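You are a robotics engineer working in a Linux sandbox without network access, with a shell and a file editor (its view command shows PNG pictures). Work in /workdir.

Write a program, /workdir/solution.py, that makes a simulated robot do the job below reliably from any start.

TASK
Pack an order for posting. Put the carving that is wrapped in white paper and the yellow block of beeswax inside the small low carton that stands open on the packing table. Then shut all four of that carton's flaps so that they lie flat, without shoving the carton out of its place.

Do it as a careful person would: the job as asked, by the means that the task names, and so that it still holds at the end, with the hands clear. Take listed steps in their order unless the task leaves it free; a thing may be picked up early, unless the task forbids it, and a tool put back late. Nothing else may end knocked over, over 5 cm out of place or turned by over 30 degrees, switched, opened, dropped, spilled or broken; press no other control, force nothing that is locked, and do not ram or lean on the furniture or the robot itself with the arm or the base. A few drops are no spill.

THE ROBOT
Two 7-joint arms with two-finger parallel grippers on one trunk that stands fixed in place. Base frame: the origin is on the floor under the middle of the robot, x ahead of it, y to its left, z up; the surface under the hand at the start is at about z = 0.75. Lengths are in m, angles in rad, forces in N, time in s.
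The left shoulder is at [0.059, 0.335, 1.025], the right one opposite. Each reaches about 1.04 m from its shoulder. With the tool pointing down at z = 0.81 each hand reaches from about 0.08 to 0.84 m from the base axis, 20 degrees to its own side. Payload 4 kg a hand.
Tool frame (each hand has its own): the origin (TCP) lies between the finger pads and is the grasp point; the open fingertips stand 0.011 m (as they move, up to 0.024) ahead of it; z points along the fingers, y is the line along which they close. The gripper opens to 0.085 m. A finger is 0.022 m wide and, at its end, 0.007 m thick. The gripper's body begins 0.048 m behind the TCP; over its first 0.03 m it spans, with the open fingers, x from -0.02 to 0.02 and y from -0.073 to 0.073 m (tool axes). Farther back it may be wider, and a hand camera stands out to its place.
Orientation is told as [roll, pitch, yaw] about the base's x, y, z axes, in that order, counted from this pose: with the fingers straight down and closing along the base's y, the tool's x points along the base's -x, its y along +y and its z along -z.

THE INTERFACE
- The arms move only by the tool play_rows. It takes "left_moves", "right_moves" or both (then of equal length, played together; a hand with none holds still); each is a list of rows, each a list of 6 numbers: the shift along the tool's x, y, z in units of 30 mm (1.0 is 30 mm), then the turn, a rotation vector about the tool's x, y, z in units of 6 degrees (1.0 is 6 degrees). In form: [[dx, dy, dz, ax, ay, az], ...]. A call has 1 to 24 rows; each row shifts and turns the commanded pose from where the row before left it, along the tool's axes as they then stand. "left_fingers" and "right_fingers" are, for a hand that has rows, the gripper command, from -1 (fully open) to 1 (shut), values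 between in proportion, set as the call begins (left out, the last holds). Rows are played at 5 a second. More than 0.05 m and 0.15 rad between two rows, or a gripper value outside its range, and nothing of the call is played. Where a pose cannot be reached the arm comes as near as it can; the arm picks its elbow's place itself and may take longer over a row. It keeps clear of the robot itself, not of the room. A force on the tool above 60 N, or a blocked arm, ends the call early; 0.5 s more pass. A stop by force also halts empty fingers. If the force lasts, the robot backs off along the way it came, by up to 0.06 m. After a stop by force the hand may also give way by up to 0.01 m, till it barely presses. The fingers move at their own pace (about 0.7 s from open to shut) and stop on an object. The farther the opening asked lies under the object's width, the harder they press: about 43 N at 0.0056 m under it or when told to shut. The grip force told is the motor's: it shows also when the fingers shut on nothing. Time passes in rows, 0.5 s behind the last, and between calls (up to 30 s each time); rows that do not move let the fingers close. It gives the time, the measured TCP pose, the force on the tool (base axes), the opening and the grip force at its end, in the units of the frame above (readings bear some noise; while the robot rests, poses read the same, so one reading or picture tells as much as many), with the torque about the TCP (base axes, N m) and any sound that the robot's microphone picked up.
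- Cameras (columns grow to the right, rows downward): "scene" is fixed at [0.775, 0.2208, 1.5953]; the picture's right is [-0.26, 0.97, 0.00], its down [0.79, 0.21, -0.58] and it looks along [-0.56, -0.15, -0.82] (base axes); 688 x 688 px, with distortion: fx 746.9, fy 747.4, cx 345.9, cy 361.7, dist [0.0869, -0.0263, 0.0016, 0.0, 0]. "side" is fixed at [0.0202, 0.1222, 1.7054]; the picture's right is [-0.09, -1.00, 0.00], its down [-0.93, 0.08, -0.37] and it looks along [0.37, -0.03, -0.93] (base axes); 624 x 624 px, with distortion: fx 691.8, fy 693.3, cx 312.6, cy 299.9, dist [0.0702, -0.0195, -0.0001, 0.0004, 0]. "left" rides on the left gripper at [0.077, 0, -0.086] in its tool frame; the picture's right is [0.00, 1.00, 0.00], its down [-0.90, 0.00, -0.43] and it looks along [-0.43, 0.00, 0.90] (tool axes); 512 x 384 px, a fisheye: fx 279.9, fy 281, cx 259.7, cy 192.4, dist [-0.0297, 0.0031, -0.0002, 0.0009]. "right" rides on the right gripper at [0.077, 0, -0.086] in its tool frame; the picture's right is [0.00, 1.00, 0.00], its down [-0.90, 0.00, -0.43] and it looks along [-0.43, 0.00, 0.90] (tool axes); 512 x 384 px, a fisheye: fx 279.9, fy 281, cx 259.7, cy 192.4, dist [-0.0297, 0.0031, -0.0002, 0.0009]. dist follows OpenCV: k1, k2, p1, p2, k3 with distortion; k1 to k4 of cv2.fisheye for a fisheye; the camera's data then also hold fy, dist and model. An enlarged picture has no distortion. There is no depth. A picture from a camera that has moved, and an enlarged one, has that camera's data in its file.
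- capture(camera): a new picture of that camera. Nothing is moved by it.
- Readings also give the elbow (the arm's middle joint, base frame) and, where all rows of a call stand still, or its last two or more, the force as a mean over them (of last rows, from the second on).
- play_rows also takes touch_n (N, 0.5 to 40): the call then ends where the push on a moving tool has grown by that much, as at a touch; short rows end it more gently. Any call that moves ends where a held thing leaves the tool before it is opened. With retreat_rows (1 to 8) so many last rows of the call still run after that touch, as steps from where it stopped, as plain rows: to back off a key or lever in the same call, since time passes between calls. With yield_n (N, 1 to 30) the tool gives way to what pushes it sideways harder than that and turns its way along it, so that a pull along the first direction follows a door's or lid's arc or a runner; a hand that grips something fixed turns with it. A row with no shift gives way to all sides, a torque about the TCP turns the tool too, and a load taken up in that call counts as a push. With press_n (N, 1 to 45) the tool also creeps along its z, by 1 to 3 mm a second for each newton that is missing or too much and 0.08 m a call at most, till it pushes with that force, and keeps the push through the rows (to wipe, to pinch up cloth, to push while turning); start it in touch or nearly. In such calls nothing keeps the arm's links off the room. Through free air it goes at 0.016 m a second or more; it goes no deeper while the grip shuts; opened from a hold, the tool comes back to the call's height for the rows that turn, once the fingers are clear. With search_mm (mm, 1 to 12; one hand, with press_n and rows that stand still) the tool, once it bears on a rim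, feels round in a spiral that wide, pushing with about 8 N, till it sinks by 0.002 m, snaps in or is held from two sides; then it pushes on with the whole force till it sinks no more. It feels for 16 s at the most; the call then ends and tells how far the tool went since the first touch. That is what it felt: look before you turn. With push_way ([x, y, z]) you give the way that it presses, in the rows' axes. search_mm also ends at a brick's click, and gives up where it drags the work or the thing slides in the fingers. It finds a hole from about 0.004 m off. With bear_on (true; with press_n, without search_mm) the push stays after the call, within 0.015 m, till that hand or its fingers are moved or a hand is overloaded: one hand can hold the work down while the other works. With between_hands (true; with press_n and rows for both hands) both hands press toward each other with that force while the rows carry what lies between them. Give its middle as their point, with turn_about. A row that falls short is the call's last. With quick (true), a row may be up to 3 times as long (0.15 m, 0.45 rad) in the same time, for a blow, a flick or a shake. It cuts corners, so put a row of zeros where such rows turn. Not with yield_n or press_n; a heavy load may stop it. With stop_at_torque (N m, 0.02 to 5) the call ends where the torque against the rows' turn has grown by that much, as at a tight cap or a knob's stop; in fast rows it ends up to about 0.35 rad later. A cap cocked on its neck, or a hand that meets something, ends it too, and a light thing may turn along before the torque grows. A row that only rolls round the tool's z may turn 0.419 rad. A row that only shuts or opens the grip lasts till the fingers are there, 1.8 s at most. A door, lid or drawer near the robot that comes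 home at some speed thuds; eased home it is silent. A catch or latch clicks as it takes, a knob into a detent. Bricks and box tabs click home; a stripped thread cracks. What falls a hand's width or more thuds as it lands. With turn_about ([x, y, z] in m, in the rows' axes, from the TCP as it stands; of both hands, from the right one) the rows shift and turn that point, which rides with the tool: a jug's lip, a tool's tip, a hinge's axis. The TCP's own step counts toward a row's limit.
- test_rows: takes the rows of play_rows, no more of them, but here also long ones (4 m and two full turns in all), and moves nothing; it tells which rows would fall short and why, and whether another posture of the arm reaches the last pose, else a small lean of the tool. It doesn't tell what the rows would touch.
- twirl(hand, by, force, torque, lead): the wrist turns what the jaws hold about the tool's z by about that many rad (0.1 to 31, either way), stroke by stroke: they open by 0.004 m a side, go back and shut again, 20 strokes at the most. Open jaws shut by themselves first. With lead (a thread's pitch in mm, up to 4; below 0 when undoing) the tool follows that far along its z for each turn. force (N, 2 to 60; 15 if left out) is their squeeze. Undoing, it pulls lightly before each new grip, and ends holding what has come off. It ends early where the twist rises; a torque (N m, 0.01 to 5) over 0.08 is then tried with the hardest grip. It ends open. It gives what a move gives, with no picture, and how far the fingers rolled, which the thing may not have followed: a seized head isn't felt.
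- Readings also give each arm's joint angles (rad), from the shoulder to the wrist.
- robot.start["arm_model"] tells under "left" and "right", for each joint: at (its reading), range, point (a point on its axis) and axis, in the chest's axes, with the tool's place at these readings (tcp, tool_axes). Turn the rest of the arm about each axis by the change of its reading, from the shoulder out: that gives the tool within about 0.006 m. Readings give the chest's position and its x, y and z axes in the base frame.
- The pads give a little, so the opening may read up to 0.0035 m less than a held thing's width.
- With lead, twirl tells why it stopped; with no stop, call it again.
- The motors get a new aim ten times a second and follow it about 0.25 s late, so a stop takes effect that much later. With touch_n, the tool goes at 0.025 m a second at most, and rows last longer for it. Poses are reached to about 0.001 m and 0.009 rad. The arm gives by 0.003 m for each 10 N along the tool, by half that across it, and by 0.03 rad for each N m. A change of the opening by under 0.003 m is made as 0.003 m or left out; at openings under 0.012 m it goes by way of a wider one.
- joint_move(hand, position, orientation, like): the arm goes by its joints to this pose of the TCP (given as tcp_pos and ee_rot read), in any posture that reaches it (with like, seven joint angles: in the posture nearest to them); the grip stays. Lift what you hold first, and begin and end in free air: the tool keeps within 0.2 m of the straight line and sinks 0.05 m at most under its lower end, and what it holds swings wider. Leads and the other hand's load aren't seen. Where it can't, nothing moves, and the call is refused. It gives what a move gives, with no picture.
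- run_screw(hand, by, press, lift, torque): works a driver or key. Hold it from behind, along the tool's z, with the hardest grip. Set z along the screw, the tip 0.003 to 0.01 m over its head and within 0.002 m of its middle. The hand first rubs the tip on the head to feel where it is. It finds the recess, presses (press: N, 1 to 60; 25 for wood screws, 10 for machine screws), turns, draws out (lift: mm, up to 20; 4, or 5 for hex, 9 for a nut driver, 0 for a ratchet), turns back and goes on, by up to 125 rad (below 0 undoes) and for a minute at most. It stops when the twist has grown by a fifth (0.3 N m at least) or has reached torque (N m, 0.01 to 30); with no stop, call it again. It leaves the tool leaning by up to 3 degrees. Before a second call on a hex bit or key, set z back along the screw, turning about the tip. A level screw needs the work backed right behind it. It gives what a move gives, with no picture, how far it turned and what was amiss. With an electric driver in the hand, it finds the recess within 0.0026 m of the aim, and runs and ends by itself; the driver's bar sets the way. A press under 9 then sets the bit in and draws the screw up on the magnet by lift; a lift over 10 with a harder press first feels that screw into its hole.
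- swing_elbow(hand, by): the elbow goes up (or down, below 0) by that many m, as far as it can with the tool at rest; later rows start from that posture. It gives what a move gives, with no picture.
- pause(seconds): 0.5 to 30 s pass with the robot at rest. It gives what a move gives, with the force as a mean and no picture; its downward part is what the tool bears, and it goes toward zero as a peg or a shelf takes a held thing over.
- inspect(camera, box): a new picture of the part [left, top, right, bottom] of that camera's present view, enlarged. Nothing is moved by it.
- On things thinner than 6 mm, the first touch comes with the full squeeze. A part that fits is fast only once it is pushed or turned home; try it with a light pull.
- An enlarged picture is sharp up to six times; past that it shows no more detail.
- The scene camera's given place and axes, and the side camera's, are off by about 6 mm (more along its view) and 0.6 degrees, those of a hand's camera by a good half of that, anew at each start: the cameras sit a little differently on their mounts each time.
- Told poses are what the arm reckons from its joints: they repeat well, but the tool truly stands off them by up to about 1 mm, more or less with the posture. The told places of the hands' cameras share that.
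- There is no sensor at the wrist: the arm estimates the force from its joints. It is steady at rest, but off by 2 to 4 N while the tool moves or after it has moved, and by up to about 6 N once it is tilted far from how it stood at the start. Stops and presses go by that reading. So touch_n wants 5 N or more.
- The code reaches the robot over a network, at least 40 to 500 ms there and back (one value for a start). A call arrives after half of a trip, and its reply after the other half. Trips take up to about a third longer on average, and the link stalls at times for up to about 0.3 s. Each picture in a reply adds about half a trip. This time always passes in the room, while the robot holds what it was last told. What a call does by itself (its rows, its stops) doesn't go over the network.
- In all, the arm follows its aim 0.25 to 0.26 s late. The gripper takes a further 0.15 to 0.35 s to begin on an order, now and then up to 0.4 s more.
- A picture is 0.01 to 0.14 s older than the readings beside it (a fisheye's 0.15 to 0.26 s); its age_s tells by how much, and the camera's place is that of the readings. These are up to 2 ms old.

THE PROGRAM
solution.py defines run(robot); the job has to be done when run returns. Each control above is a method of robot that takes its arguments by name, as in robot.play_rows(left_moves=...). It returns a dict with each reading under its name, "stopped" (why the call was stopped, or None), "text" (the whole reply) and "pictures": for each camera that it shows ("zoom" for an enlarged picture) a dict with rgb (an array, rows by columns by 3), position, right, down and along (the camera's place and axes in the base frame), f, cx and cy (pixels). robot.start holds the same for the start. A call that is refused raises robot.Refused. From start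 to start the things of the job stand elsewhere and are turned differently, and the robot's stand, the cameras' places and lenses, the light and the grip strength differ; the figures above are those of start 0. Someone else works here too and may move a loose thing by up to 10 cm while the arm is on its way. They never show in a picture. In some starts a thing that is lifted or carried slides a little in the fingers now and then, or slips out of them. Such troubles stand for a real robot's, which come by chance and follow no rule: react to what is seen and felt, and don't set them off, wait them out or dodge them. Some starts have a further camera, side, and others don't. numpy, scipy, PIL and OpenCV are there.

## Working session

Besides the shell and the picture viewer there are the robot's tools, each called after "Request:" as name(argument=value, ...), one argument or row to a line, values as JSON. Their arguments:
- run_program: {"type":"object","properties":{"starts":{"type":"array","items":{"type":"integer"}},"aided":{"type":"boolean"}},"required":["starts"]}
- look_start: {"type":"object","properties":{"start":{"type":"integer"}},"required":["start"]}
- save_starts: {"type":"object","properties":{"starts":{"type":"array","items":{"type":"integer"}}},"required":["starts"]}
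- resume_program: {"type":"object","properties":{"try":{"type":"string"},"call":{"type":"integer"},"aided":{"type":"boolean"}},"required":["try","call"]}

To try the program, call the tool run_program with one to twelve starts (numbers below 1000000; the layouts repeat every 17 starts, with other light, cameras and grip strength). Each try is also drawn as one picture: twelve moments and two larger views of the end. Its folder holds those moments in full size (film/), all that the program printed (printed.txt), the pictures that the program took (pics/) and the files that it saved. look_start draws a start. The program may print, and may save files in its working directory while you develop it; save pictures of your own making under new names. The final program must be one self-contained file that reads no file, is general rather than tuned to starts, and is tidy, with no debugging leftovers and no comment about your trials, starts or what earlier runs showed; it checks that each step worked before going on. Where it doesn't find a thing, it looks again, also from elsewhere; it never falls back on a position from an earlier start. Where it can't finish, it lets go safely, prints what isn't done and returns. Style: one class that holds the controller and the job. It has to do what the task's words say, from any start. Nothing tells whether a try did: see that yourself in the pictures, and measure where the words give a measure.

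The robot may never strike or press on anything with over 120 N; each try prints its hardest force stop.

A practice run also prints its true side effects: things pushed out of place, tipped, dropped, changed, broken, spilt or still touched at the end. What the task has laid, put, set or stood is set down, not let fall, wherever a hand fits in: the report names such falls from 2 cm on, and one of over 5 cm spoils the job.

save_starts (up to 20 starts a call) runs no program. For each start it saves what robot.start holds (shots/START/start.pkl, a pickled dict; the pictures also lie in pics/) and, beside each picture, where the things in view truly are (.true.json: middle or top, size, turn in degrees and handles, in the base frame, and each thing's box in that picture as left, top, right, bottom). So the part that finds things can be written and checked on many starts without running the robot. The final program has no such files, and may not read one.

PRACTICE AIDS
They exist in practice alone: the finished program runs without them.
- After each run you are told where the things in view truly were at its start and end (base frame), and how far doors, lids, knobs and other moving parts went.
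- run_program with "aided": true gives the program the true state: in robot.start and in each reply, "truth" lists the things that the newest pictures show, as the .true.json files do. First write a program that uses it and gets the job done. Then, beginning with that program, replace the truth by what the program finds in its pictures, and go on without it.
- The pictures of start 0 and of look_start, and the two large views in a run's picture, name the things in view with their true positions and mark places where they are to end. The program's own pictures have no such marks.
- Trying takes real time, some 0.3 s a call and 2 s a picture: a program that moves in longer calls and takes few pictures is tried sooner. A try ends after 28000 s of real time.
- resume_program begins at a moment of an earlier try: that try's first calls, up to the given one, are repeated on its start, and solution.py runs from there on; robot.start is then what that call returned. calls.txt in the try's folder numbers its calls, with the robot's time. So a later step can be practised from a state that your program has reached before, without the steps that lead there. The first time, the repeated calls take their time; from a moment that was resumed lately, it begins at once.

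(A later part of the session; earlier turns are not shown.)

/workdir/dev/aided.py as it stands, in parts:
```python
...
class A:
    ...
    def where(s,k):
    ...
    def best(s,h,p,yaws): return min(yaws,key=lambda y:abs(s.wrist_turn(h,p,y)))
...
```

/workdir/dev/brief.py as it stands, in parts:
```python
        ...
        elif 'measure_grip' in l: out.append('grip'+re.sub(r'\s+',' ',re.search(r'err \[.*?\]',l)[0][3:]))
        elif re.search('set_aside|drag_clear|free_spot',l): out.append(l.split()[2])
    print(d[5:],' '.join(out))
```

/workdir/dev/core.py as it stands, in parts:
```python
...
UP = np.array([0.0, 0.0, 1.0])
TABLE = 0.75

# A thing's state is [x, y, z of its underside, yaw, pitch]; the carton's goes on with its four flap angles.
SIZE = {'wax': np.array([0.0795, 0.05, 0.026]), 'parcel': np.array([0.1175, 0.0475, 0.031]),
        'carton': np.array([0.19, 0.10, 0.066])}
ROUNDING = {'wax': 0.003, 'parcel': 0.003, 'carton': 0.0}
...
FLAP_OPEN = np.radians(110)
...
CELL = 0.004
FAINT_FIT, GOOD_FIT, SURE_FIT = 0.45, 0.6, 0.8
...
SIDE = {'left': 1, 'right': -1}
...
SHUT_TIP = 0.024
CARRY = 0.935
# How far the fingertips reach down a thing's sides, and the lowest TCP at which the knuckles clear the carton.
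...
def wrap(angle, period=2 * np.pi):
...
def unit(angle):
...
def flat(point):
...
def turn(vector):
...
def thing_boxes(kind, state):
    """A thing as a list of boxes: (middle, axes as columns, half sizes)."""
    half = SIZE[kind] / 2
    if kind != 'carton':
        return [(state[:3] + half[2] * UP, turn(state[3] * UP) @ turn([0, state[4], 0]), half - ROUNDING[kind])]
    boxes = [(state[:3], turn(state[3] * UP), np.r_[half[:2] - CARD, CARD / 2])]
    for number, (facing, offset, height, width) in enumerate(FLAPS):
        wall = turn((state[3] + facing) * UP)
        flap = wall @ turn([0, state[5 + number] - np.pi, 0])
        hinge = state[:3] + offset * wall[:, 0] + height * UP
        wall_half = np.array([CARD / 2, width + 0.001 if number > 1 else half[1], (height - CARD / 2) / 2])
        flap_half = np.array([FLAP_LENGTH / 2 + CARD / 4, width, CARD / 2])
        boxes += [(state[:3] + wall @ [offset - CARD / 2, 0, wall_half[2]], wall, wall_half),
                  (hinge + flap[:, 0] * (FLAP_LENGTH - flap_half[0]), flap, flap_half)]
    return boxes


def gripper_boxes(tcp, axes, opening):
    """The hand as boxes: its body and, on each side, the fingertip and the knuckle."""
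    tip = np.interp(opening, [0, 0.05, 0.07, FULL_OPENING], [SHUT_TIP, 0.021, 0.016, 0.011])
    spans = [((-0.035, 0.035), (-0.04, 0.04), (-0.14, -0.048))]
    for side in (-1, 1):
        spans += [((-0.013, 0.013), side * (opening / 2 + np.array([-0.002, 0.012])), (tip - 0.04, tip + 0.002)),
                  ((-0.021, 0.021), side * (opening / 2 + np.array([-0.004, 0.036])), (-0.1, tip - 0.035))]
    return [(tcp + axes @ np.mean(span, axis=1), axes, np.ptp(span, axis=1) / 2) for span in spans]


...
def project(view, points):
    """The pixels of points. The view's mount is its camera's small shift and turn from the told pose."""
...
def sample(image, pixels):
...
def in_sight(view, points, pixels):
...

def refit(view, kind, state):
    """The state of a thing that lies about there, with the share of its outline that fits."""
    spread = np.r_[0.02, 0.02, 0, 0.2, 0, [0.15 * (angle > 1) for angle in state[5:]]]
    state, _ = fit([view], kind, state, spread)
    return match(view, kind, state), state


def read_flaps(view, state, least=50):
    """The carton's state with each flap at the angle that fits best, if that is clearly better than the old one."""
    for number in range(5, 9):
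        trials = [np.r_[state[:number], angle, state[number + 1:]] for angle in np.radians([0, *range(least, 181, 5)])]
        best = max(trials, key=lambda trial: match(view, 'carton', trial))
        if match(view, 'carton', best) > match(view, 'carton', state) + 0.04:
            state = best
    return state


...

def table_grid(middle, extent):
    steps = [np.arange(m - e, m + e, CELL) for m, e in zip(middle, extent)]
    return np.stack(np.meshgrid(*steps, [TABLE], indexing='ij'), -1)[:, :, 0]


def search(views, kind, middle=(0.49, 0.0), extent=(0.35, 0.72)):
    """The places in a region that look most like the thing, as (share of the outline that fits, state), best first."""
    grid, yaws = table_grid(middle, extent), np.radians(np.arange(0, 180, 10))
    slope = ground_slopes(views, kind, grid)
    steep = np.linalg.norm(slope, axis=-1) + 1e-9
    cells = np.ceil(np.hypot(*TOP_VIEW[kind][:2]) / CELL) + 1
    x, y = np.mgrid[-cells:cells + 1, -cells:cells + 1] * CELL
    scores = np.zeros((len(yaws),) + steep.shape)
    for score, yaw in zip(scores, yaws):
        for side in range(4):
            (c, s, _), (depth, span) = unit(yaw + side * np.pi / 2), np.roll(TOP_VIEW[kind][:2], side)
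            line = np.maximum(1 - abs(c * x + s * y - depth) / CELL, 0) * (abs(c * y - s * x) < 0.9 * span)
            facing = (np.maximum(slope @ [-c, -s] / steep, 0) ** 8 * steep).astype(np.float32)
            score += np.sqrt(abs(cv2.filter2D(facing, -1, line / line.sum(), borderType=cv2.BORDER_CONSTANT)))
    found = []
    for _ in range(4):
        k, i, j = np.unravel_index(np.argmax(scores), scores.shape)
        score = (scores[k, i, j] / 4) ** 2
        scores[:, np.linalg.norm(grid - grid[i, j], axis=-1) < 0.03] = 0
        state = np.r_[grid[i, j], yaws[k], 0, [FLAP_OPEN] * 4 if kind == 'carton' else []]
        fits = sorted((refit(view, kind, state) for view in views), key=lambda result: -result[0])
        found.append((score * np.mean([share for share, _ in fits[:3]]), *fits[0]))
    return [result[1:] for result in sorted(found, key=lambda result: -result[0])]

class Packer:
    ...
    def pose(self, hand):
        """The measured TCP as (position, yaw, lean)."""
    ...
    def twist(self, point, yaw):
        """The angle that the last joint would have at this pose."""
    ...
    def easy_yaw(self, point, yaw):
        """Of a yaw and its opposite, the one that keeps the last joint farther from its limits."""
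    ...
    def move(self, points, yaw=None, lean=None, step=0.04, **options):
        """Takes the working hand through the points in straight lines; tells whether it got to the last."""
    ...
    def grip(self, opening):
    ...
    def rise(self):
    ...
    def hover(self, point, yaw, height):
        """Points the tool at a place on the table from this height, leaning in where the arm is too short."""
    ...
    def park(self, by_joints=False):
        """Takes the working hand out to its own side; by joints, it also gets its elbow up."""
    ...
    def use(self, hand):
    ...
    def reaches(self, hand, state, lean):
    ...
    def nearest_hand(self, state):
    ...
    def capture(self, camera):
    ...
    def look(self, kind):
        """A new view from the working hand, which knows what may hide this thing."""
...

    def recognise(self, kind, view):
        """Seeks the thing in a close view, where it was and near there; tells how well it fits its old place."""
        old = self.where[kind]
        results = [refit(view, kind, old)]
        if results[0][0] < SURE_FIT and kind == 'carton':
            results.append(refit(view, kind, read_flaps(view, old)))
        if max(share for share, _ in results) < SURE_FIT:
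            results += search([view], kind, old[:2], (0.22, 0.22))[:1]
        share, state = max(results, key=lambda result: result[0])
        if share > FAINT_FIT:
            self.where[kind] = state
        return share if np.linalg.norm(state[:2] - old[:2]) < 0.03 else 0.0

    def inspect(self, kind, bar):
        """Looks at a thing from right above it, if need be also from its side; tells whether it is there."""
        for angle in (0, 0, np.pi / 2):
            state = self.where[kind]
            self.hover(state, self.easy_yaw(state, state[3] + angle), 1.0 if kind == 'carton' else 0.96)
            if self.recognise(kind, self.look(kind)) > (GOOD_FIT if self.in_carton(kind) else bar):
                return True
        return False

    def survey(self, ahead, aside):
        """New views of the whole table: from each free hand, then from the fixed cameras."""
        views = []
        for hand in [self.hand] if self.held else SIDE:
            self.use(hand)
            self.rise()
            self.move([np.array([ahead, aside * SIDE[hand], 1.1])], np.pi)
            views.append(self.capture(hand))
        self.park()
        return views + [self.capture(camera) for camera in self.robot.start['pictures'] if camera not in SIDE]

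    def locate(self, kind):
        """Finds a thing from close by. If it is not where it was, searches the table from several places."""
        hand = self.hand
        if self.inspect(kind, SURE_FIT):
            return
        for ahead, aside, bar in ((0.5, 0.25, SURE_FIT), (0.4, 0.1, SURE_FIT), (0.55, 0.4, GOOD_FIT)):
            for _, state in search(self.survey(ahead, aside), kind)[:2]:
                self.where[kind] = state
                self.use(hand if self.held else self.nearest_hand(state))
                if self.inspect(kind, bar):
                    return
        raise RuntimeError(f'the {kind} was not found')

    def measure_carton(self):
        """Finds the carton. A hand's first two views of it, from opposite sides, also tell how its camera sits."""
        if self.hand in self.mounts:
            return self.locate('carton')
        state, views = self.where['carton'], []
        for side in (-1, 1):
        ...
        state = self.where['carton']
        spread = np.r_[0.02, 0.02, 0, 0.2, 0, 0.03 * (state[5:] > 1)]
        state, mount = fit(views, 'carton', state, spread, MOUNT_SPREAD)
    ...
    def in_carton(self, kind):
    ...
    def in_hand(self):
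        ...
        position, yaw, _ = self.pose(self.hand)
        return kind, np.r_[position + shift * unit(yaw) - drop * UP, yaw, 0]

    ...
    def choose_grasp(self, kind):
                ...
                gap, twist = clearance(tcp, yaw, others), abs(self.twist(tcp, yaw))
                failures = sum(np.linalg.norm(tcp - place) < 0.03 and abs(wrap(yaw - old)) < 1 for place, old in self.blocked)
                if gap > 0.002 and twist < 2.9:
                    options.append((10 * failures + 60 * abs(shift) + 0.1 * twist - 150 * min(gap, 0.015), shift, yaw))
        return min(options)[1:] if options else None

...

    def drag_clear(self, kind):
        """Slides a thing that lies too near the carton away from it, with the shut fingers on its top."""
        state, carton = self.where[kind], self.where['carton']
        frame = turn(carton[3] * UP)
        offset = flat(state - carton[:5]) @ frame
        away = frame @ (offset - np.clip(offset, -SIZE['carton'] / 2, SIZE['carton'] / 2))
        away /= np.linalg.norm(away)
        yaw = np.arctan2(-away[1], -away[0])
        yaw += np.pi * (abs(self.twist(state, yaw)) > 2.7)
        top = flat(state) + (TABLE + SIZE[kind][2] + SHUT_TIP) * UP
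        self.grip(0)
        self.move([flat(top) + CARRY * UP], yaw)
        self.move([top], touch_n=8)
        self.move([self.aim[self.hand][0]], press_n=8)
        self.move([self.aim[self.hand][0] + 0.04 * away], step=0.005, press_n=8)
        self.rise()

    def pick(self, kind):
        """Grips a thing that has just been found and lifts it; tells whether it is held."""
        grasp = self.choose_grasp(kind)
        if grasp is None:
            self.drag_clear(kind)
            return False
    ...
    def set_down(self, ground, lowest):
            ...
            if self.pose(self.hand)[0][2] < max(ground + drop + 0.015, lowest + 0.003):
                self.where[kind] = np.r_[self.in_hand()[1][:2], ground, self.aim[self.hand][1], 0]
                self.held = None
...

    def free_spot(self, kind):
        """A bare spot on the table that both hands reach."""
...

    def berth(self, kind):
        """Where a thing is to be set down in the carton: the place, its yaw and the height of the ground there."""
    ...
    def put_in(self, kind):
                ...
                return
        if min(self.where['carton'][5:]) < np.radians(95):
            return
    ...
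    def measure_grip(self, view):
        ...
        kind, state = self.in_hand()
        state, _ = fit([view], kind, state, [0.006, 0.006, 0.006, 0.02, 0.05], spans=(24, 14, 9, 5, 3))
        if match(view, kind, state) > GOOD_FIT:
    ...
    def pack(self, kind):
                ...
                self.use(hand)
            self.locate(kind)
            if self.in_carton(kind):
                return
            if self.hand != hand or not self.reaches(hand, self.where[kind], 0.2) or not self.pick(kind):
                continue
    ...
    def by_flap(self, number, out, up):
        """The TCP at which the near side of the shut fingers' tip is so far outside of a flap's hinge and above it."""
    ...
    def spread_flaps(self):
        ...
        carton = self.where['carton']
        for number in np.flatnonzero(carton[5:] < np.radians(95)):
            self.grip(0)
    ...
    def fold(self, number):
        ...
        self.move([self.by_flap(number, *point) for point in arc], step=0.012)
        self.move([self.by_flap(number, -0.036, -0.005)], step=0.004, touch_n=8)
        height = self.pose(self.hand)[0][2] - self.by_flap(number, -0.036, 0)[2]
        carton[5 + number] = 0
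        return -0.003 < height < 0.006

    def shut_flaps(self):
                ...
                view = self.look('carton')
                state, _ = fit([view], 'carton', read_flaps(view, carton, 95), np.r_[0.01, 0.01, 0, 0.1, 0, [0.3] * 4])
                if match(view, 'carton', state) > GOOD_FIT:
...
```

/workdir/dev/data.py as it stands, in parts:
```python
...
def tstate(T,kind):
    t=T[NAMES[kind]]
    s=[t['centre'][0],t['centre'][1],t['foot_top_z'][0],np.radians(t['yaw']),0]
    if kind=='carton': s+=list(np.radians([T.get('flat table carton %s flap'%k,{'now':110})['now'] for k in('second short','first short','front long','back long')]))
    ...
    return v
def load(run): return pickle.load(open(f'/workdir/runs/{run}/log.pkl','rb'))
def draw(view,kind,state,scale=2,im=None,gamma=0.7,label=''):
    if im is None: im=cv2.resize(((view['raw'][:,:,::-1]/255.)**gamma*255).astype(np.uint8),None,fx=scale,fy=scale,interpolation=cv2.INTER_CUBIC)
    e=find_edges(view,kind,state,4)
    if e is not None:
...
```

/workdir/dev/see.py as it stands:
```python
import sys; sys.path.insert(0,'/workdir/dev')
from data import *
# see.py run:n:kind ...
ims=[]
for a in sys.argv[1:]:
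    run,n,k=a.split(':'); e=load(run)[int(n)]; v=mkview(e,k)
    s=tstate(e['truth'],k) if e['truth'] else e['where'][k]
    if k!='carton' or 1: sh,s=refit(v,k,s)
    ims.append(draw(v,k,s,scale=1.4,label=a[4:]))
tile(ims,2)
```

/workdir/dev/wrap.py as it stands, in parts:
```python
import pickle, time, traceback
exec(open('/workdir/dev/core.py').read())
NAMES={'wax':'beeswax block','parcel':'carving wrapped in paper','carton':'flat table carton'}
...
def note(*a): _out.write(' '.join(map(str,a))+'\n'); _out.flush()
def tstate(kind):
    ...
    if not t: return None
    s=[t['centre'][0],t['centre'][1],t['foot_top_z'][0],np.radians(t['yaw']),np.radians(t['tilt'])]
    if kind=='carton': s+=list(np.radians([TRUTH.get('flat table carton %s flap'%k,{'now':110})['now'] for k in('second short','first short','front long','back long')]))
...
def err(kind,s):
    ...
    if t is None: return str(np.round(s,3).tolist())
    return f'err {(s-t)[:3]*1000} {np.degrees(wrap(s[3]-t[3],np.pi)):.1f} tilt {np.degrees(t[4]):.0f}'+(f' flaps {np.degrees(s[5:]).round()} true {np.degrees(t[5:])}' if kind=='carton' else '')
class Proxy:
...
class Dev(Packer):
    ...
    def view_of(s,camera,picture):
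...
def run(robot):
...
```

```bash
cd /workdir; grep -E "MOVE|choose" runs/011_start21/notes.txt | head -14 | cut -c1-170; grep "MOVE" runs/011_start22/notes.txt | head -2 | cut -c1-600; sed -n 76,80p runs/011_start22/calls.txt | cut -c1-250; python3 dev/see.py 011_start21:7:carton 011_start21:12:wax 011_start21:21:wax 011_start29:15:parcel
```

```text
 10  35.6   choose_grasp ['wax'] left -> (np.float64(0.0), np.float64(2.729770193734424)) 
 24  60.7   choose_grasp ['wax'] left -> (np.float64(0.0), np.float64(2.7442248491776526)) 
 27  67.8   MOVE short [0.574, 0.18, 0.84] [ 0.4 -0.4 23.8] stopped in row 3 (left hand): the force  [1.6, 1.6, 2.4] 
 32  74.3   choose_grasp ['wax'] left -> (np.float64(0.0), np.float64(2.7316397350528057)) 
 35  81.4   MOVE short [0.573, 0.18, 0.84] [-0.1 -0.2 23.1] stopped in row 3 (left hand): the force  [0.6, -0.5, 3.3] 
 40  87.9   choose_grasp ['wax'] left -> (np.float64(0.0), np.float64(2.7419093096949876)) 
 43  95.1   MOVE short [0.573, 0.18, 0.84] [ 0.3 -1.3 22.8] stopped in row 3 (left hand): the force  [0.8, -1.7, 1.8] 
 48 103.3   choose_grasp ['wax'] left -> (np.float64(0.0), np.float64(2.740863754422618)) 
 51 110.4   MOVE short [0.573, 0.18, 0.84] [ 0.1  0.1 22.9] stopped in row 3 (left hand): the force  [1.4, -1.3, 1.5] 
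 56 117.1   choose_grasp ['wax'] left -> (np.float64(0.0), np.float64(2.743483283770032)) 
 59 124.2   MOVE short [0.573, 0.18, 0.84] [ 0.6  0.6 22.4] stopped in row 3 (left hand): the force  [-0.3, 0.0, 3.7] 
 64 130.7   choose_grasp ['wax'] left -> (np.float64(0.0), np.float64(2.7431539204063142)) 
 95 198.8   choose_grasp ['parcel'] right -> (np.float64(0.0), np.float64(2.984839548246283)) 
117 246.0    MOVE short [0.487, 0.034, 0.837] [0.7 0.8 7.1] stopped in row 5 (right hand): the force [-0.6, 0.7, 3.6] 
 77 156.8    MOVE short [0.382, 0.265, 0.837] [-0.1  0.1  6.8] None [-1.8, -1.8, 5.8] ([0.906, 1.131, -0.586, 0.724, 0.534, 1.382, 0.564], ['heard: thud'])
 78 158.2    MOVE short [0.381, 0.265, 0.935] [ 0.4  0.1 -6.5] None [1.3, 0.0, -0.8] ([0.956, 1.098, -0.578, 0.494, 0.506, 1.627, 0.632], [])
76 155.2 s play_rows
77 156.8 s play_rows
78 158.2 s play_rows
79 160.3 s play_rows
80 164.0 s play_rows
```

View /workdir/dev/t.png

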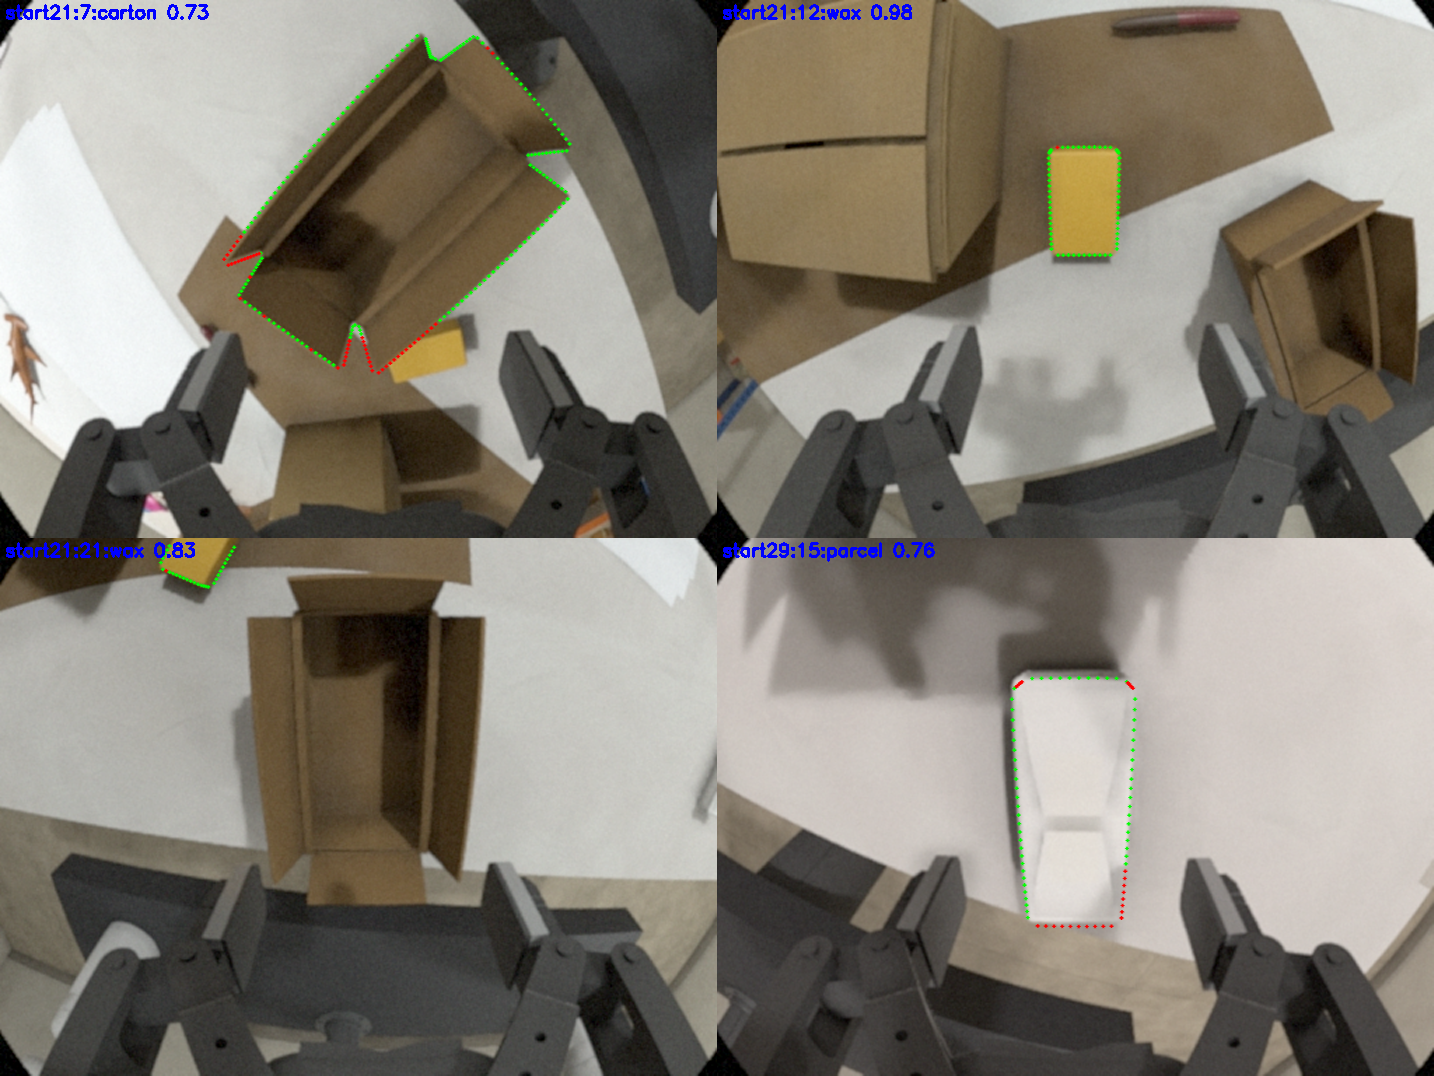

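```bash
cd /workdir; python3 - <<'E'
import re
s=open('dev/core.py').read()
def rep(a,b,n=1):
    global s
    assert s.count(a)>=1,a
    if n==1: assert s.count(a)==1,(a,s.count(a))
    s=s.replace(a,b)
def between(a,b,new):
    global s
    i=s.index(a); j=s.index(b,i); s=s[:i]+new+s[j:]
rep("# A thing's state is [x, y, z of its underside, yaw, pitch]; the carton's goes on with its four flap angles.",
    "# A state is [x, y, z of the underside, yaw], followed by pitch and roll or, for the carton, by four flap angles.")
rep("CARRY = 0.935","CARRY = 0.945")
rep('''        return [(state[:3] + half[2] * UP, turn(state[3] * UP) @ turn([0, state[4], 0]), half - ROUNDING[kind])]
''','''        rolled = turn([state[5], 0, 0])
        axes = turn(state[3] * UP) @ turn([0, state[4], 0]) @ rolled
        return [(state[:3] + abs(rolled[2]) @ half * UP, axes, half - ROUNDING[kind])]
''')
rep('''def gripper_boxes(''','''def extent(kind, state, way):
    """How long the wax or the parcel is in a direction."""
    return abs(way @ thing_boxes(kind, state)[0][1]) @ SIZE[kind]


def gripper_boxes(''')
s=s.replace('5 + number','4 + number')
rep("np.r_[0.02, 0.02, 0, 0.2, 0, [0.15 * (angle > 1) for angle in state[5:]]]","np.r_[0.02, 0.02, 0, 0.2, 0.15 * (state[4:] > 1)]")
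rep("range(5, 9)","range(4, 8)")
rep("yaws[k], 0, [FLAP_OPEN] * 4 if kind == 'carton' else []]","yaws[k], [FLAP_OPEN] * 4 if kind == 'carton' else [0, 0]]")
rep("def table_grid(middle, extent):","def table_grid(middle, reach):"); rep("for m, e in zip(middle, extent)","for m, e in zip(middle, reach)")
rep("middle=(0.49, 0.0), extent=(0.35, 0.72))","middle=(0.49, 0.0), reach=(0.35, 0.72))"); rep("table_grid(middle, extent), np","table_grid(middle, reach), np")
rep("np.r_[0.02, 0.02, 0, 0.2, 0, 0.03 * (state[5:] > 1)]","np.r_[0.02, 0.02, 0, 0.2, 0.03 * (state[4:] > 1)]")
rep("- drop * UP, yaw, 0]","- drop * UP, yaw, 0, 0]")
rep("self.aim[self.hand][1], 0]","self.aim[self.hand][1], 0, 0]")
rep("[0.006, 0.006, 0.006, 0.02, 0.05]","[0.006, 0.006, 0.006, 0.02, 0.05, 0]")
rep("min(self.where['carton'][5:])","min(self.where['carton'][4:])")
rep("carton[5:] < np","carton[4:] < np")
rep("np.r_[0.01, 0.01, 0, 0.1, 0, [0.3] * 4]","np.r_[0.01, 0.01, 0, 0.1, [0.3] * 4]")
rep("self.by_flap(number, -0.036, -0.005)","self.by_flap(number, -0.036, -0.004)"); rep("-0.003 < height < 0.006","-0.002 < height < 0.006")
between("    def recognise(self","    def survey(self",'''    def recognise(self, kind, view):
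        """Seeks the thing in a close view, where it was and near there; tells how well it fits its old place."""
        old = self.where[kind]
        share, state = refit(view, kind, old)
        if share < SURE_FIT and kind == 'carton':
            share, state = best((share, state), refit(view, kind, read_flaps(view, old)))
        if share < SURE_FIT:
            share, state = best((share, state), search([view], kind, old[:2], (0.22, 0.22))[0])
        if share < SURE_FIT and kind != 'carton':
            on_edge = refit(view, kind, np.r_[state[:5], np.pi / 2])
            share, state = on_edge if on_edge[0] > SURE_FIT else (share, state)
        if share > FAINT_FIT:
            self.where[kind] = state
        return share if np.linalg.norm(state[:2] - old[:2]) < 0.03 else 0.0

    def sure(self, kind, share):
        """Whether a fit leaves no doubt. On the table, other things can look much like the parcel."""
        return share > (GOOD_FIT if self.in_carton(kind) else SURE_FIT)

    def inspect(self, kind):
        """Looks at a thing from right above it, if need be also from its side; gives the best (share, state)."""
        seen = []
        for angle in (0, 0, np.pi / 2):
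            state = self.where[kind]
            self.hover(state, self.easy_yaw(state, state[3] + angle), 1.0 if kind == 'carton' else 0.96)
            seen.append((self.recognise(kind, self.look(kind)), self.where[kind]))
            if self.sure(kind, seen[-1][0]):
                break
        share, self.where[kind] = best(*seen)
        return share, self.where[kind]

''')
between("    def locate(self","    def measure_carton(self",'''    def locate(self, kind):
        """Finds a thing from close by. If it is not surely there, searches the table from several places."""
        hand, seen = self.hand, [self.inspect(kind)]
        if self.sure(kind, seen[0][0]):
            return
        for ahead, aside in ((0.5, 0.25), (0.4, 0.1), (0.55, 0.4)):
            for _, self.where[kind] in search(self.survey(ahead, aside), kind)[:2]:
                self.use(hand if self.held else self.nearest_hand(self.where[kind]))
                seen.append(self.inspect(kind))
                if self.sure(kind, seen[-1][0]):
                    break
            self.use(hand)
            share, self.where[kind] = best(*seen)
            if share > GOOD_FIT:
                return
        raise RuntimeError(f'the {kind} was not found')

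''')
rep('''def refit(view''','''def best(*results):
    return max(results, key=lambda result: result[0])


def refit(view''')
between("                failures = sum(","        return min(options)",'''                tried = any(np.linalg.norm(tcp - place) < 0.03 and abs(wrap(yaw - old)) < 1
                            for place, old in self.blocked)
                if gap > 0.002 and twist < 2.9 and not tried:
                    options.append((60 * abs(shift) + 0.1 * twist - 150 * min(gap, 0.015), shift, yaw))
''')
between("    def drag_clear(self","    def pick(self",'''    def drag_clear(self, kind):
        """Slides a thing toward free room with the shut fingers on its top. If it stands on edge, it is laid over."""
        state = self.where[kind]
        way = flat(self.free_spot(kind, state[:2], (0.05, 0.05)) - state[:4])
        yaw = state[3] - np.copysign(np.pi / 2, way @ unit(state[3] + np.pi / 2))
        way = 0.05 * (-unit(yaw) if state[5] > 1 else unit(np.arctan2(way[1], way[0])))
        top = TABLE + extent(kind, state, UP) + SHUT_TIP
        self.grip(0)
        self.move([flat(state) + CARRY * UP], yaw + np.pi * (abs(self.twist(state, yaw)) > 2.9))
        self.move([flat(state) + (top - 0.002) * UP], touch_n=8)
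        if self.pose(self.hand)[0][2] < top + 0.006:
            self.move([self.aim[self.hand][0]], press_n=8)
            self.move([self.aim[self.hand][0] + way], step=0.005, press_n=8)
            self.where[kind] = np.r_[state[:3] + way, state[3], 0, 0]
        self.blocked.clear()
        self.rise()

''')
rep("        if grasp is None:\n","        if grasp is None or self.where[kind][5] > 1:\n")
between("    def free_spot(self","    def berth(self",'''    def free_spot(self, kind, middle=(0.44, 0.0), reach=(0.04, 0.2)):
        """The barest place and yaw in a region of the white table, in easy reach and away from the other things."""
        grid, light, count = table_grid(middle, np.add(reach, 25 * CELL)), 0, 1e-6
        for view in self.overview:
            pixels = project(view, grid)
            seen = in_sight(view, grid, pixels)
            light, count = light + np.minimum(sample(view['rgb'], pixels)[..., 2], 0.8) * seen, count + seen
        cost = 2 * abs(grid[..., 0] - 0.44) - cv2.GaussianBlur(light / count, (0, 0), 12)
        for other in set(self.where) - {kind}:
            distance = np.linalg.norm(grid - self.where[other][:3], axis=-1)
            cost += 10 * np.maximum(SIZE[other][0] / 2 + 0.13 - distance, 0)
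        grid, cost = grid[25:-25, 25:-25], cost[25:-25, 25:-25]
        return np.r_[grid[np.unravel_index(np.argmin(cost), cost.shape)], 0]

    def wax_in_carton(self):
        """The way toward the wax's end of the carton, and along it the wax's middle and its inner face."""
        carton, wax = self.where['carton'], self.where['wax']
        middle = (wax[:3] - carton[:3]) @ unit(carton[3])
        along = np.copysign(1, middle) * unit(carton[3])
        return along, abs(middle), abs(middle) - extent('wax', wax, along) / 2

''')
rep("            if self.hand != hand or not self.reaches(hand, self.where[kind], 0.2) or not self.pick(kind):","            if not self.reaches(hand, self.where[kind], 0.2) or not self.pick(kind):")
rep("                self.use(hand)\n            self.locate(kind)","            self.locate(kind)")
open('dev/core.py','w').write(s)

s=open('dev/wrap.py').read()
rep("np.radians(t['yaw']),np.radians(t['tilt'])]","np.radians(t['yaw'])]+([] if kind=='carton' else [np.radians(t['tilt']),0])")
s=s.replace("s[5:]","s[4:]").replace("t[5:]","t[4:]").replace("{np.degrees(t[4]):.0f}","{np.degrees(t[4])*(kind!='carton'):.0f}")
open('dev/wrap.py','w').write(s)
s=open('dev/data.py').read()
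rep("np.radians(t['yaw']),0]","np.radians(t['yaw'])]+([] if kind=='carton' else [0,0])")
rep("def load(run): return pickle.load(open(f'/workdir/runs/{run}/log.pkl','rb'))","""def load(run):
    L=pickle.load(open(f'/workdir/runs/{run}/log.pkl','rb'))
    for e in L: e['where']={k:np.delete(x,4) if len(x)==9 else np.r_[x,0] if len(x)==5 else x for k,x in e['where'].items()}
    return L""")
open('dev/data.py','w').write(s)
E
grep -n "5:\]\|:5\]\|\[5\]" dev/core.py | cut -c1-150; cp dev/wrap.py solution.py
```

```text
89:        rolled = turn([state[5], 0, 0])
470:            on_edge = refit(view, kind, np.r_[state[:5], np.pi / 2])
572:        way = 0.05 * (-unit(yaw) if state[5] > 1 else unit(np.arctan2(way[1], way[0])))
587:        if grasp is None or self.where[kind][5] > 1:
```

Request:
run_program(
  starts=[21],
  aided=true,
)

```text
start 21: the program ran to its end; ended at 206 s after 84 calls; force stops 0; side effects: none; picture: runs/012_start21/film.png
truly, at the start (base frame, m): carving wrapped in paper middle [0.447, -0.455, 0.766], turned -9.0 degrees; flat table carton top [0.418, 0.026, 0.753], turned 8.0 degrees; beeswax block middle [0.498, 0.187, 0.762], turned 156.0 degrees; flat table carton first short flap middle [0.316, 0.013, 0.841], turned to 110.0 degrees (shut 0.0, open 110.0); flat table carton second short flap middle [0.52, 0.039, 0.841], turned to 110.0 degrees (shut 0.0, open 110.0); flat table carton front long flap middle [0.426, -0.032, 0.846], turned to 110.0 degrees (shut 0.0, open 110.0); flat table carton back long flap middle [0.41, 0.084, 0.846], turned to 110.0 degrees (shut 0.0, open 110.0); tall table carton first short flap middle [0.67, 0.237, 0.894], turned to -0.0 degrees (shut 0.0, open 110.0); tall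 table carton back long flap middle [0.663, 0.291, 0.899], turned to -0.0 degrees (shut 0.0, open 110.0); tall table carton front long flap middle [0.719, 0.261, 0.899], turned to -0.0 degrees (shut 0.0, open 110.0); tall table carton second short flap middle [0.712, 0.315, 0.894], turned to -0.0 degrees (shut 0.0, open 110.0); tall table carton middle [0.691, 0.276, 0.821], turned 61.0 degrees; flat table carton middle [0.418, 0.026, 0.783], turned 8.0 degrees; dark red pen middle [0.677, 0.063, 0.757], turned 78.0 degrees
truly, at the end (base frame, m): carving wrapped in paper middle [0.445, 0.029, 0.77], turned 8.0 degrees; flat table carton top [0.418, 0.027, 0.753], turned 8.0 degrees; beeswax block middle [0.354, 0.017, 0.766], turned 99.0 degrees; flat table carton first short flap middle [0.348, 0.017, 0.818], turned to -0.0 degrees (shut 0.0, open 110.0); flat table carton second short flap middle [0.489, 0.036, 0.818], turned to -0.0 degrees (shut 0.0, open 110.0); flat table carton front long flap middle [0.422, 0.001, 0.823], turned to -0.0 degrees (shut 0.0, open 110.0); flat table carton back long flap middle [0.415, 0.052, 0.823], turned to -0.0 degrees (shut 0.0, open 110.0); tall table carton back long flap middle [0.663, 0.291, 0.899], turned to -0.0 degrees (shut 0.0, open 110.0); tall table carton second short flap middle [0.712, 0.315, 0.894], turned to -0.0 degrees (shut 0.0, open 110.0)
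truly, parts that move: flat table carton first short flap turns from 0 (shut) to 110 (open) degrees: 110 at the start, -0 to 110 on the way, -0 at the end; flat table carton second short flap turns from 0 (shut) to 110 (open) degrees: 110 at the start, -0 to 110 on the way, -0 at the end; flat table carton front long flap turns from 0 (shut) to 110 (open) degrees: 110 at the start, -0 to 150.4 on the way, -0 at the end; flat table carton back long flap turns from 0 (shut) to 110 (open) degrees: 110 at the start, -0 to 144.5 on the way, -0 at the end; tall table carton first short flap turns from 0 (shut) to 110 (open) degrees: -0 at the start, -0 to -0 on the way, -0 at the end; tall table carton back long flap turns from 0 (shut) to 110 (open) degrees: -0 at the start, -0 to -0 on the way, -0 at the end; tall table carton front long flap turns from 0 (shut) to 110 (open) degrees: -0 at the start, -0 to -0 on the way, -0 at the end; tall table carton second short flap turns from 0 (shut) to 110 (open) degrees: -0 at the start, -0 to -0 on the way, -0 at the end
The beeswax and the carving are in the carton, and its four flaps are shut.
```

```bash
cd /workdir; python3 dev/brief.py runs/012_*; grep -A3 -E "free_spot" runs/012_start21/notes.txt | cut -c1-200
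```

```text
012_start21 c!7:.73/2 w:1/2 w:1/1 PICK q1=-0.04 grip [-0.6 -0.6 0.1] w:.92/1 w:.96/1 room [64.4 39. ] c:.95/4 p:1/1 p:1/1 PICK q1=-0.19 grip [ 0.2 -0.1 0.4] p:.84/2 c:.92/1 T f1.8 T f1.8 T f1.6 T f1.6
```

```bash
cd /workdir; cat > dev/scen_base.py <<'E'
exec(open('/workdir/dev/wrap.py').read())
def prep(d):
    d.overview=[d.view_of(c,p) for c,p in d.robot.start['pictures'].items()]
    for h in SIDE: d.hand=h; d.park(by_joints=True)
    d.hand=None
    for k in SIZE: d.where[k]=tstate(k); d.where[k][2]=TABLE
def take(d,kind,hand):
    d.use(hand)
    for _ in range(4):
        d.locate(kind)
        if d.pick(kind): return
def drop(d,xy,yaw,z,roll=0,pitch=0):
    p=np.r_[xy,0]; yaw=d.easy_yaw(p,yaw)
    d.move([p+CARRY*UP],yaw); lean=unit(yaw)*roll+unit(yaw+np.pi/2)*pitch if roll or pitch else None
    if lean is not None: d.move([p+CARRY*UP],yaw,lean)
    d.move([p+z*UP],yaw,lean,touch_n=10); d.grip(0.075); d.held=None; d.move([p+CARRY*UP],yaw,lean); d.move([p+CARRY*UP])
def fresh(d):
    d.park(); r=d.robot; st=dict(d.reading); st['pictures']={c:r.capture(camera=c)['pictures'][c] for c in ('scene','left','right')}
    r.start=st; note('==== fresh',{k:(TRUTH[n]['centre'],TRUTH[n]['yaw'],TRUTH[n]['tilt']) for k,n in NAMES.items()})
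    return Dev(r)
def layout():
    c=TRUTH['flat table carton']['centre']
    return min({4:(.418,.026),5:(.403,.198),6:(.433,.053),7:(.363,.021),8:(.405,-.035),9:(.373,-.079),10:(.368,-.104),11:(.497,-.128),12:(.575,-.206),14:(.414,.066),16:(.4,.033)}.items(),key=lambda kv:np.hypot(kv[1][0]-c[0],kv[1][1]-c[1]))[0]
def beside(d,x,y):
    c=d.where['carton']; return (c[:3]+turn(c[3]*UP)@[x,y,0])[:2]
E
cat > solution.py <<'E'
exec(open('/workdir/dev/scen_base.py').read())
def JOB(d):
    prep(d); n=layout(); c=d.where['carton']
    if n==4:
        take(d,'wax','left'); drop(d,(0.571,0.18),np.radians(156),0.79)
        take(d,'parcel','right'); drop(d,beside(d,0,-0.105),c[3],0.89)
    if n==7:
        take(d,'wax','left'); drop(d,(0.42,0.27),0,0.83,roll=1.1)
        take(d,'parcel','right'); drop(d,(0.42,-0.27),0,0.83,roll=1.1)
    if n==12:
        take(d,'wax','left'); drop(d,(0.4,0.48),1,0.778)
    fresh(d).run()
E
```

```text
(no output)
```

Request:
run_program(
  starts=[38,24,46],
  aided=true,
)

```text
start 38: the program ran to its end; ended at 267 s after 129 calls; force stops 0; side effects: none; picture: runs/013_start38/film.png
truly, at the start (base frame, m): carving wrapped in paper middle [0.447, -0.455, 0.766], turned -9.0 degrees; flat table carton top [0.418, 0.026, 0.753], turned 8.0 degrees; beeswax block middle [0.498, 0.187, 0.762], turned 156.0 degrees; flat table carton first short flap middle [0.316, 0.013, 0.841], turned to 110.0 degrees (shut 0.0, open 110.0); flat table carton second short flap middle [0.52, 0.04, 0.841], turned to 110.0 degrees (shut 0.0, open 110.0); flat table carton front long flap middle [0.426, -0.032, 0.846], turned to 110.0 degrees (shut 0.0, open 110.0); flat table carton back long flap middle [0.41, 0.084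, 0.846], turned to 110.0 degrees (shut 0.0, open 110.0); tall table carton first short flap middle [0.67, 0.237, 0.894], turned to -0.0 degrees (shut 0.0, open 110.0); tall table carton back long flap middle [0.663, 0.292, 0.899], turned to -0.0 degrees (shut 0.0, open 110.0); tall table carton front long flap middle [0.719, 0.261, 0.899], turned to -0.0 degrees (shut 0.0, open 110.0); flat table carton middle [0.418, 0.026, 0.783], turned 8.0 degrees; tall table carton second short flap middle [0.712, 0.316, 0.894], turned to -0.0 degrees (shut 0.0, open 110.0); tall table carton middle [0.691, 0.276, 0.821], turned 62.0 degrees
truly, at the end (base frame, m): carving wrapped in paper middle [0.446, 0.028, 0.77], turned 7.0 degrees; flat table carton top [0.418, 0.026, 0.753], turned 7.0 degrees; beeswax block middle [0.354, 0.017, 0.766], turned 99.0 degrees; flat table carton first short flap middle [0.348, 0.017, 0.818], turned to -0.0 degrees (shut 0.0, open 110.0); flat table carton second short flap middle [0.489, 0.035, 0.818], turned to -0.0 degrees (shut 0.0, open 110.0); flat table carton front long flap middle [0.422, 0.0, 0.823], turned to -0.0 degrees (shut 0.0, open 110.0); flat table carton back long flap middle [0.415, 0.052, 0.823], turned to -0.0 degrees (shut 0.0, open 110.0); tall table carton back long flap middle [0.664, 0.296, 0.899], turned to -0.0 degrees (shut 0.0, open 110.0); tall table carton second short flap middle [0.714, 0.318, 0.894], turned to -0.0 degrees (shut 0.0, open 110.0); tall table carton first short flap middle [0.67, 0.241, 0.894], turned to -0.0 degrees (shut 0.0, open 110.0)
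truly, parts that move: flat table carton first short flap turns from 0 (shut) to 110 (open) degrees: 110 at the start, -0 to 110 on the way, -0 at the end; flat table carton second short flap turns from 0 (shut) to 110 (open) degrees: 110 at the start, -0 to 110 on the way, -0 at the end; flat table carton front long flap turns from 0 (shut) to 110 (open) degrees: 110 at the start, -0 to 153.9 on the way, -0 at the end; flat table carton back long flap turns from 0 (shut) to 110 (open) degrees: 110 at the start, -0 to 147.9 on the way, -0 at the end; tall table carton first short flap turns from 0 (shut) to 110 (open) degrees: -0 at the start, -0 to -0 on the way, -0 at the end; tall table carton back long flap turns from 0 (shut) to 110 (open) degrees: -0 at the start, -0 to -0 on the way, -0 at the end; tall table carton front long flap turns from 0 (shut) to 110 (open) degrees: -0 at the start, -0 to -0 on the way, -0 at the end; tall table carton second short flap turns from 0 (shut) to 110 (open) degrees: -0 at the start, -0 to -0 on the way, -0 at the end
The beeswax and the carving are in the carton, and its four flaps are shut.

start 24: the program ran to its end; ended at 284 s after 131 calls; force stops 0; side effects: none; picture: runs/013_start24/film.png
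truly, at the start (base frame, m): carving wrapped in paper middle [0.444, -0.294, 0.766], turned -72.0 degrees; flat table carton top [0.363, 0.021, 0.753], turned 153.0 degrees; beeswax block middle [0.43, 0.238, 0.762], turned -97.0 degrees; flat table carton first short flap middle [0.455, -0.026, 0.841], turned to 110.0 degrees (shut 0.0, open 110.0); flat table carton second short flap middle [0.271, 0.068, 0.841], turned to 110.0 degrees (shut 0.0, open 110.0); flat table carton front long flap middle [0.39, 0.073, 0.846], turned to 110.0 degrees (shut 0.0, open 110.0); flat table carton back long flap middle [0.336, -0.031, 0.846], turned to 110.0 degrees (shut 0.0, open 110.0); tall table carton first short flap middle [0.67, 0.337, 0.894], turned to -0.0 degrees (shut 0.0, open 110.0); tall table carton back long flap middle [0.663, 0.392, 0.899], turned to -0.0 degrees (shut 0.0, open 110.0); tall table carton front long flap middle [0.719, 0.361, 0.899], turned to -0.0 degrees (shut 0.0, open 110.0); flat table carton middle [0.363, 0.021, 0.783], turned 153.0 degrees; tall table carton second short flap middle [0.712, 0.416, 0.894], turned to -0.0 degrees (shut 0.0, open 110.0); tall table carton middle [0.691, 0.376, 0.821], turned 62.0 degrees; dark red pen middle [0.677, 0.163, 0.757], turned 78.0 degrees
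truly, at the end (base frame, m): carving wrapped in paper middle [0.387, 0.01, 0.77], turned -27.0 degrees; flat table carton top [0.363, 0.021, 0.753], turned 153.0 degrees; beeswax block middle [0.305, 0.051, 0.766], turned -116.0 degrees; flat table carton first short flap middle [0.426, -0.011, 0.818], turned to -0.0 degrees (shut 0.0, open 110.0); flat table carton second short flap middle [0.3, 0.054, 0.818], turned to -0.0 degrees (shut 0.0, open 110.0); flat table carton front long flap middle [0.375, 0.044, 0.823], turned to -0.0 degrees (shut 0.0, open 110.0); flat table carton back long flap middle [0.351, -0.002, 0.823], turned to -0.0 degrees (shut 0.0, open 110.0); tall table carton back long flap middle [0.663, 0.392, 0.899], turned to -0.0 degrees (shut 0.0, open 110.0); tall table carton first short flap middle [0.67, 0.337, 0.894], turned to -0.0 degrees (shut 0.0, open 110.0); tall table carton front long flap middle [0.719, 0.361, 0.899], turned to -0.0 degrees (shut 0.0, open 110.0); tall table carton middle [0.691, 0.376, 0.821], turned 62.0 degrees
truly, parts that move: flat table carton first short flap turns from 0 (shut) to 110 (open) degrees: 110 at the start, -0 to 110 on the way, -0 at the end; flat table carton second short flap turns from 0 (shut) to 110 (open) degrees: 110 at the start, -0 to 110 on the way, -0 at the end; flat table carton front long flap turns from 0 (shut) to 110 (open) degrees: 110 at the start, -0 to 155.2 on the way, -0 at the end; flat table carton back long flap turns from 0 (shut) to 110 (open) degrees: 110 at the start, -0 to 148.8 on the way, -0 at the end; tall table carton first short flap turns from 0 (shut) to 110 (open) degrees: -0 at the start, -0 to -0 on the way, -0 at the end; tall table carton back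 long flap turns from 0 (shut) to 110 (open) degrees: -0 at the start, -0 to -0 on the way, -0 at the end; tall table carton front long flap turns from 0 (shut) to 110 (open) degrees: -0 at the start, -0 to -0 on the way, -0 at the end; tall table carton second short flap turns from 0 (shut) to 110 (open) degrees: -0 at the start, -0 to -0 on the way, -0 at the end
The beeswax and the carving are in the carton, and its four flaps are shut.

start 46: the program ran to its end; ended at 275 s after 122 calls; force stops 0; side effects: none; picture: runs/013_start46/film.png
truly, at the start (base frame, m): carving wrapped in paper middle [0.404, -0.303, 0.766], turned 22.0 degrees; flat table carton top [0.575, -0.206, 0.753], turned -75.0 degrees; beeswax block middle [0.373, 0.266, 0.762], turned -165.0 degrees; flat table carton first short flap middle [0.549, -0.106, 0.841], turned to 110.0 degrees (shut 0.0, open 110.0); flat table carton second short flap middle [0.601, -0.306, 0.841], turned to 110.0 degrees (shut 0.0, open 110.0); flat table carton front long flap middle [0.519, -0.22, 0.846], turned to 110.0 degrees (shut 0.0, open 110.0); flat table carton back long flap middle [0.631, -0.191, 0.846], turned to 110.0 degrees (shut 0.0, open 110.0); flat table carton middle [0.575, -0.206, 0.783], turned -75.0 degrees; tall table carton first short flap middle [0.72, 0.287, 0.894], turned to -0.0 degrees (shut 0.0, open 110.0); dark red pen middle [0.727, 0.113, 0.757], turned 78.0 degrees; tall table carton back long flap middle [0.713, 0.342, 0.899], turned to -0.0 degrees (shut 0.0, open 110.0); tall table carton front long flap middle [0.769, 0.311, 0.899], turned to -0.0 degrees (shut 0.0, open 110.0)
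truly, at the end (base frame, m): carving wrapped in paper middle [0.582, -0.232, 0.77], turned 104.0 degrees; flat table carton top [0.575, -0.206, 0.753], turned -75.0 degrees; beeswax block middle [0.557, -0.144, 0.766], turned -165.0 degrees; flat table carton first short flap middle [0.557, -0.137, 0.818], turned to -0.0 degrees (shut 0.0, open 110.0); flat table carton second short flap middle [0.593, -0.275, 0.818], turned to -0.0 degrees (shut 0.0, open 110.0); flat table carton front long flap middle [0.55, -0.213, 0.823], turned to -0.0 degrees (shut 0.0, open 110.0); flat table carton back long flap middle [0.6, -0.2, 0.823], turned to -0.0 degrees (shut 0.0, open 110.0); tall table carton back long flap middle [0.713, 0.342, 0.899], turned to -0.0 degrees (shut 0.0, open 110.0)
truly, parts that move: flat table carton first short flap turns from 0 (shut) to 110 (open) degrees: 110 at the start, -0 to 110 on the way, -0 at the end; flat table carton second short flap turns from 0 (shut) to 110 (open) degrees: 110 at the start, -0 to 110 on the way, -0 at the end; flat table carton front long flap turns from 0 (shut) to 110 (open) degrees: 110 at the start, -0 to 155.2 on the way, -0 at the end; flat table carton back long flap turns from 0 (shut) to 110 (open) degrees: 110 at the start, -0 to 154.9 on the way, -0 at the end; tall table carton first short flap turns from 0 (shut) to 110 (open) degrees: -0 at the start, -0 to -0 on the way, -0 at the end; tall table carton back long flap turns from 0 (shut) to 110 (open) degrees: -0 at the start, -0 to -0 on the way, -0 at the end; tall table carton front long flap turns from 0 (shut) to 110 (open) degrees: -0 at the start, -0 to -0 on the way, -0 at the end; tall table carton second short flap turns from 0 (shut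) to 110 (open) degrees: -0 at the start, -0 to -0 on the way, -0 at the end
The beeswax and the carving are in the carton, and its four flaps are shut.
```

```bash
cd /workdir; sed -i "s/        elif re.search('set_aside/        elif '====' in l: out=[l[11:]+chr(10)]\n        elif re.search('set_aside/" dev/brief.py; python3 dev/brief.py runs/013_*
```

```text
013_start24 {'wax': ([0.42, 0.237, 0.762], 1.0, 0), 'parcel': ([0.423, -0.302, 0.766], 0.0, 0), 'carton': ([0.363, 0.021, 0.783], 153.0, 0)}
 c!16:.79/1 w:1/1 w:1/1 PICK q1=-0.19 grip [ 0.4 1.1 -2.8] w:.93/0 w:.98/1 room [65.2 39.8] c:.98/2 p:1/3 p:.98/0 PICK q1=0.12 grip [0.3 0.2 1. ] p:.86/3 c:.96/2 T f2.4 T f2.3 T f2.1 T f2.2
013_start38 {'wax': ([0.57, 0.181, 0.762], 156.0, 0), 'parcel': ([0.435, -0.078, 0.766], 8.0, 0), 'carton': ([0.418, 0.026, 0.783], 8.0, 0)}
 c!14:.79/2 w:1/1 w:1/2 PICK q1=-0.00 grip [-0.4 -0.5 1.3] w:.88/1 w:.89/2 room [63.9 38. ] c:.90/3 p:1/2 free_spot drag_clear PICK! q1=0.639 c:.92/1 p:1/2 p:.94/2 PICK q1=0.4 grip [ 0.2 -0.8 0.1] p:.85/2 c:.91/2 T f2.2 T f2.1 T f2.0 T f2.0
013_start46 {'wax': ([0.399, 0.479, 0.762], -123.0, 0), 'parcel': ([0.404, -0.303, 0.766], 22.0, 0), 'carton': ([0.575, -0.206, 0.783], -75.0, 0)}
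 w:1/3 w:.96/3 PICK q1=-0.34 free_spot set_aside c:.89/4 w:1/3 w:.83/3 PICK q1=0.836 grip [2.8 1.3 5. ] w:.81/1 w:.84/2 room [66.2 40.9] c:.95/4 p:.97/3 p!24:.80/2 PICK q1=-0.11 grip [-0.4 4.2 3.9] p:.98/2 c!27:.61/4 T f2.3 T f2.7 T f2.4 T f2.3
```

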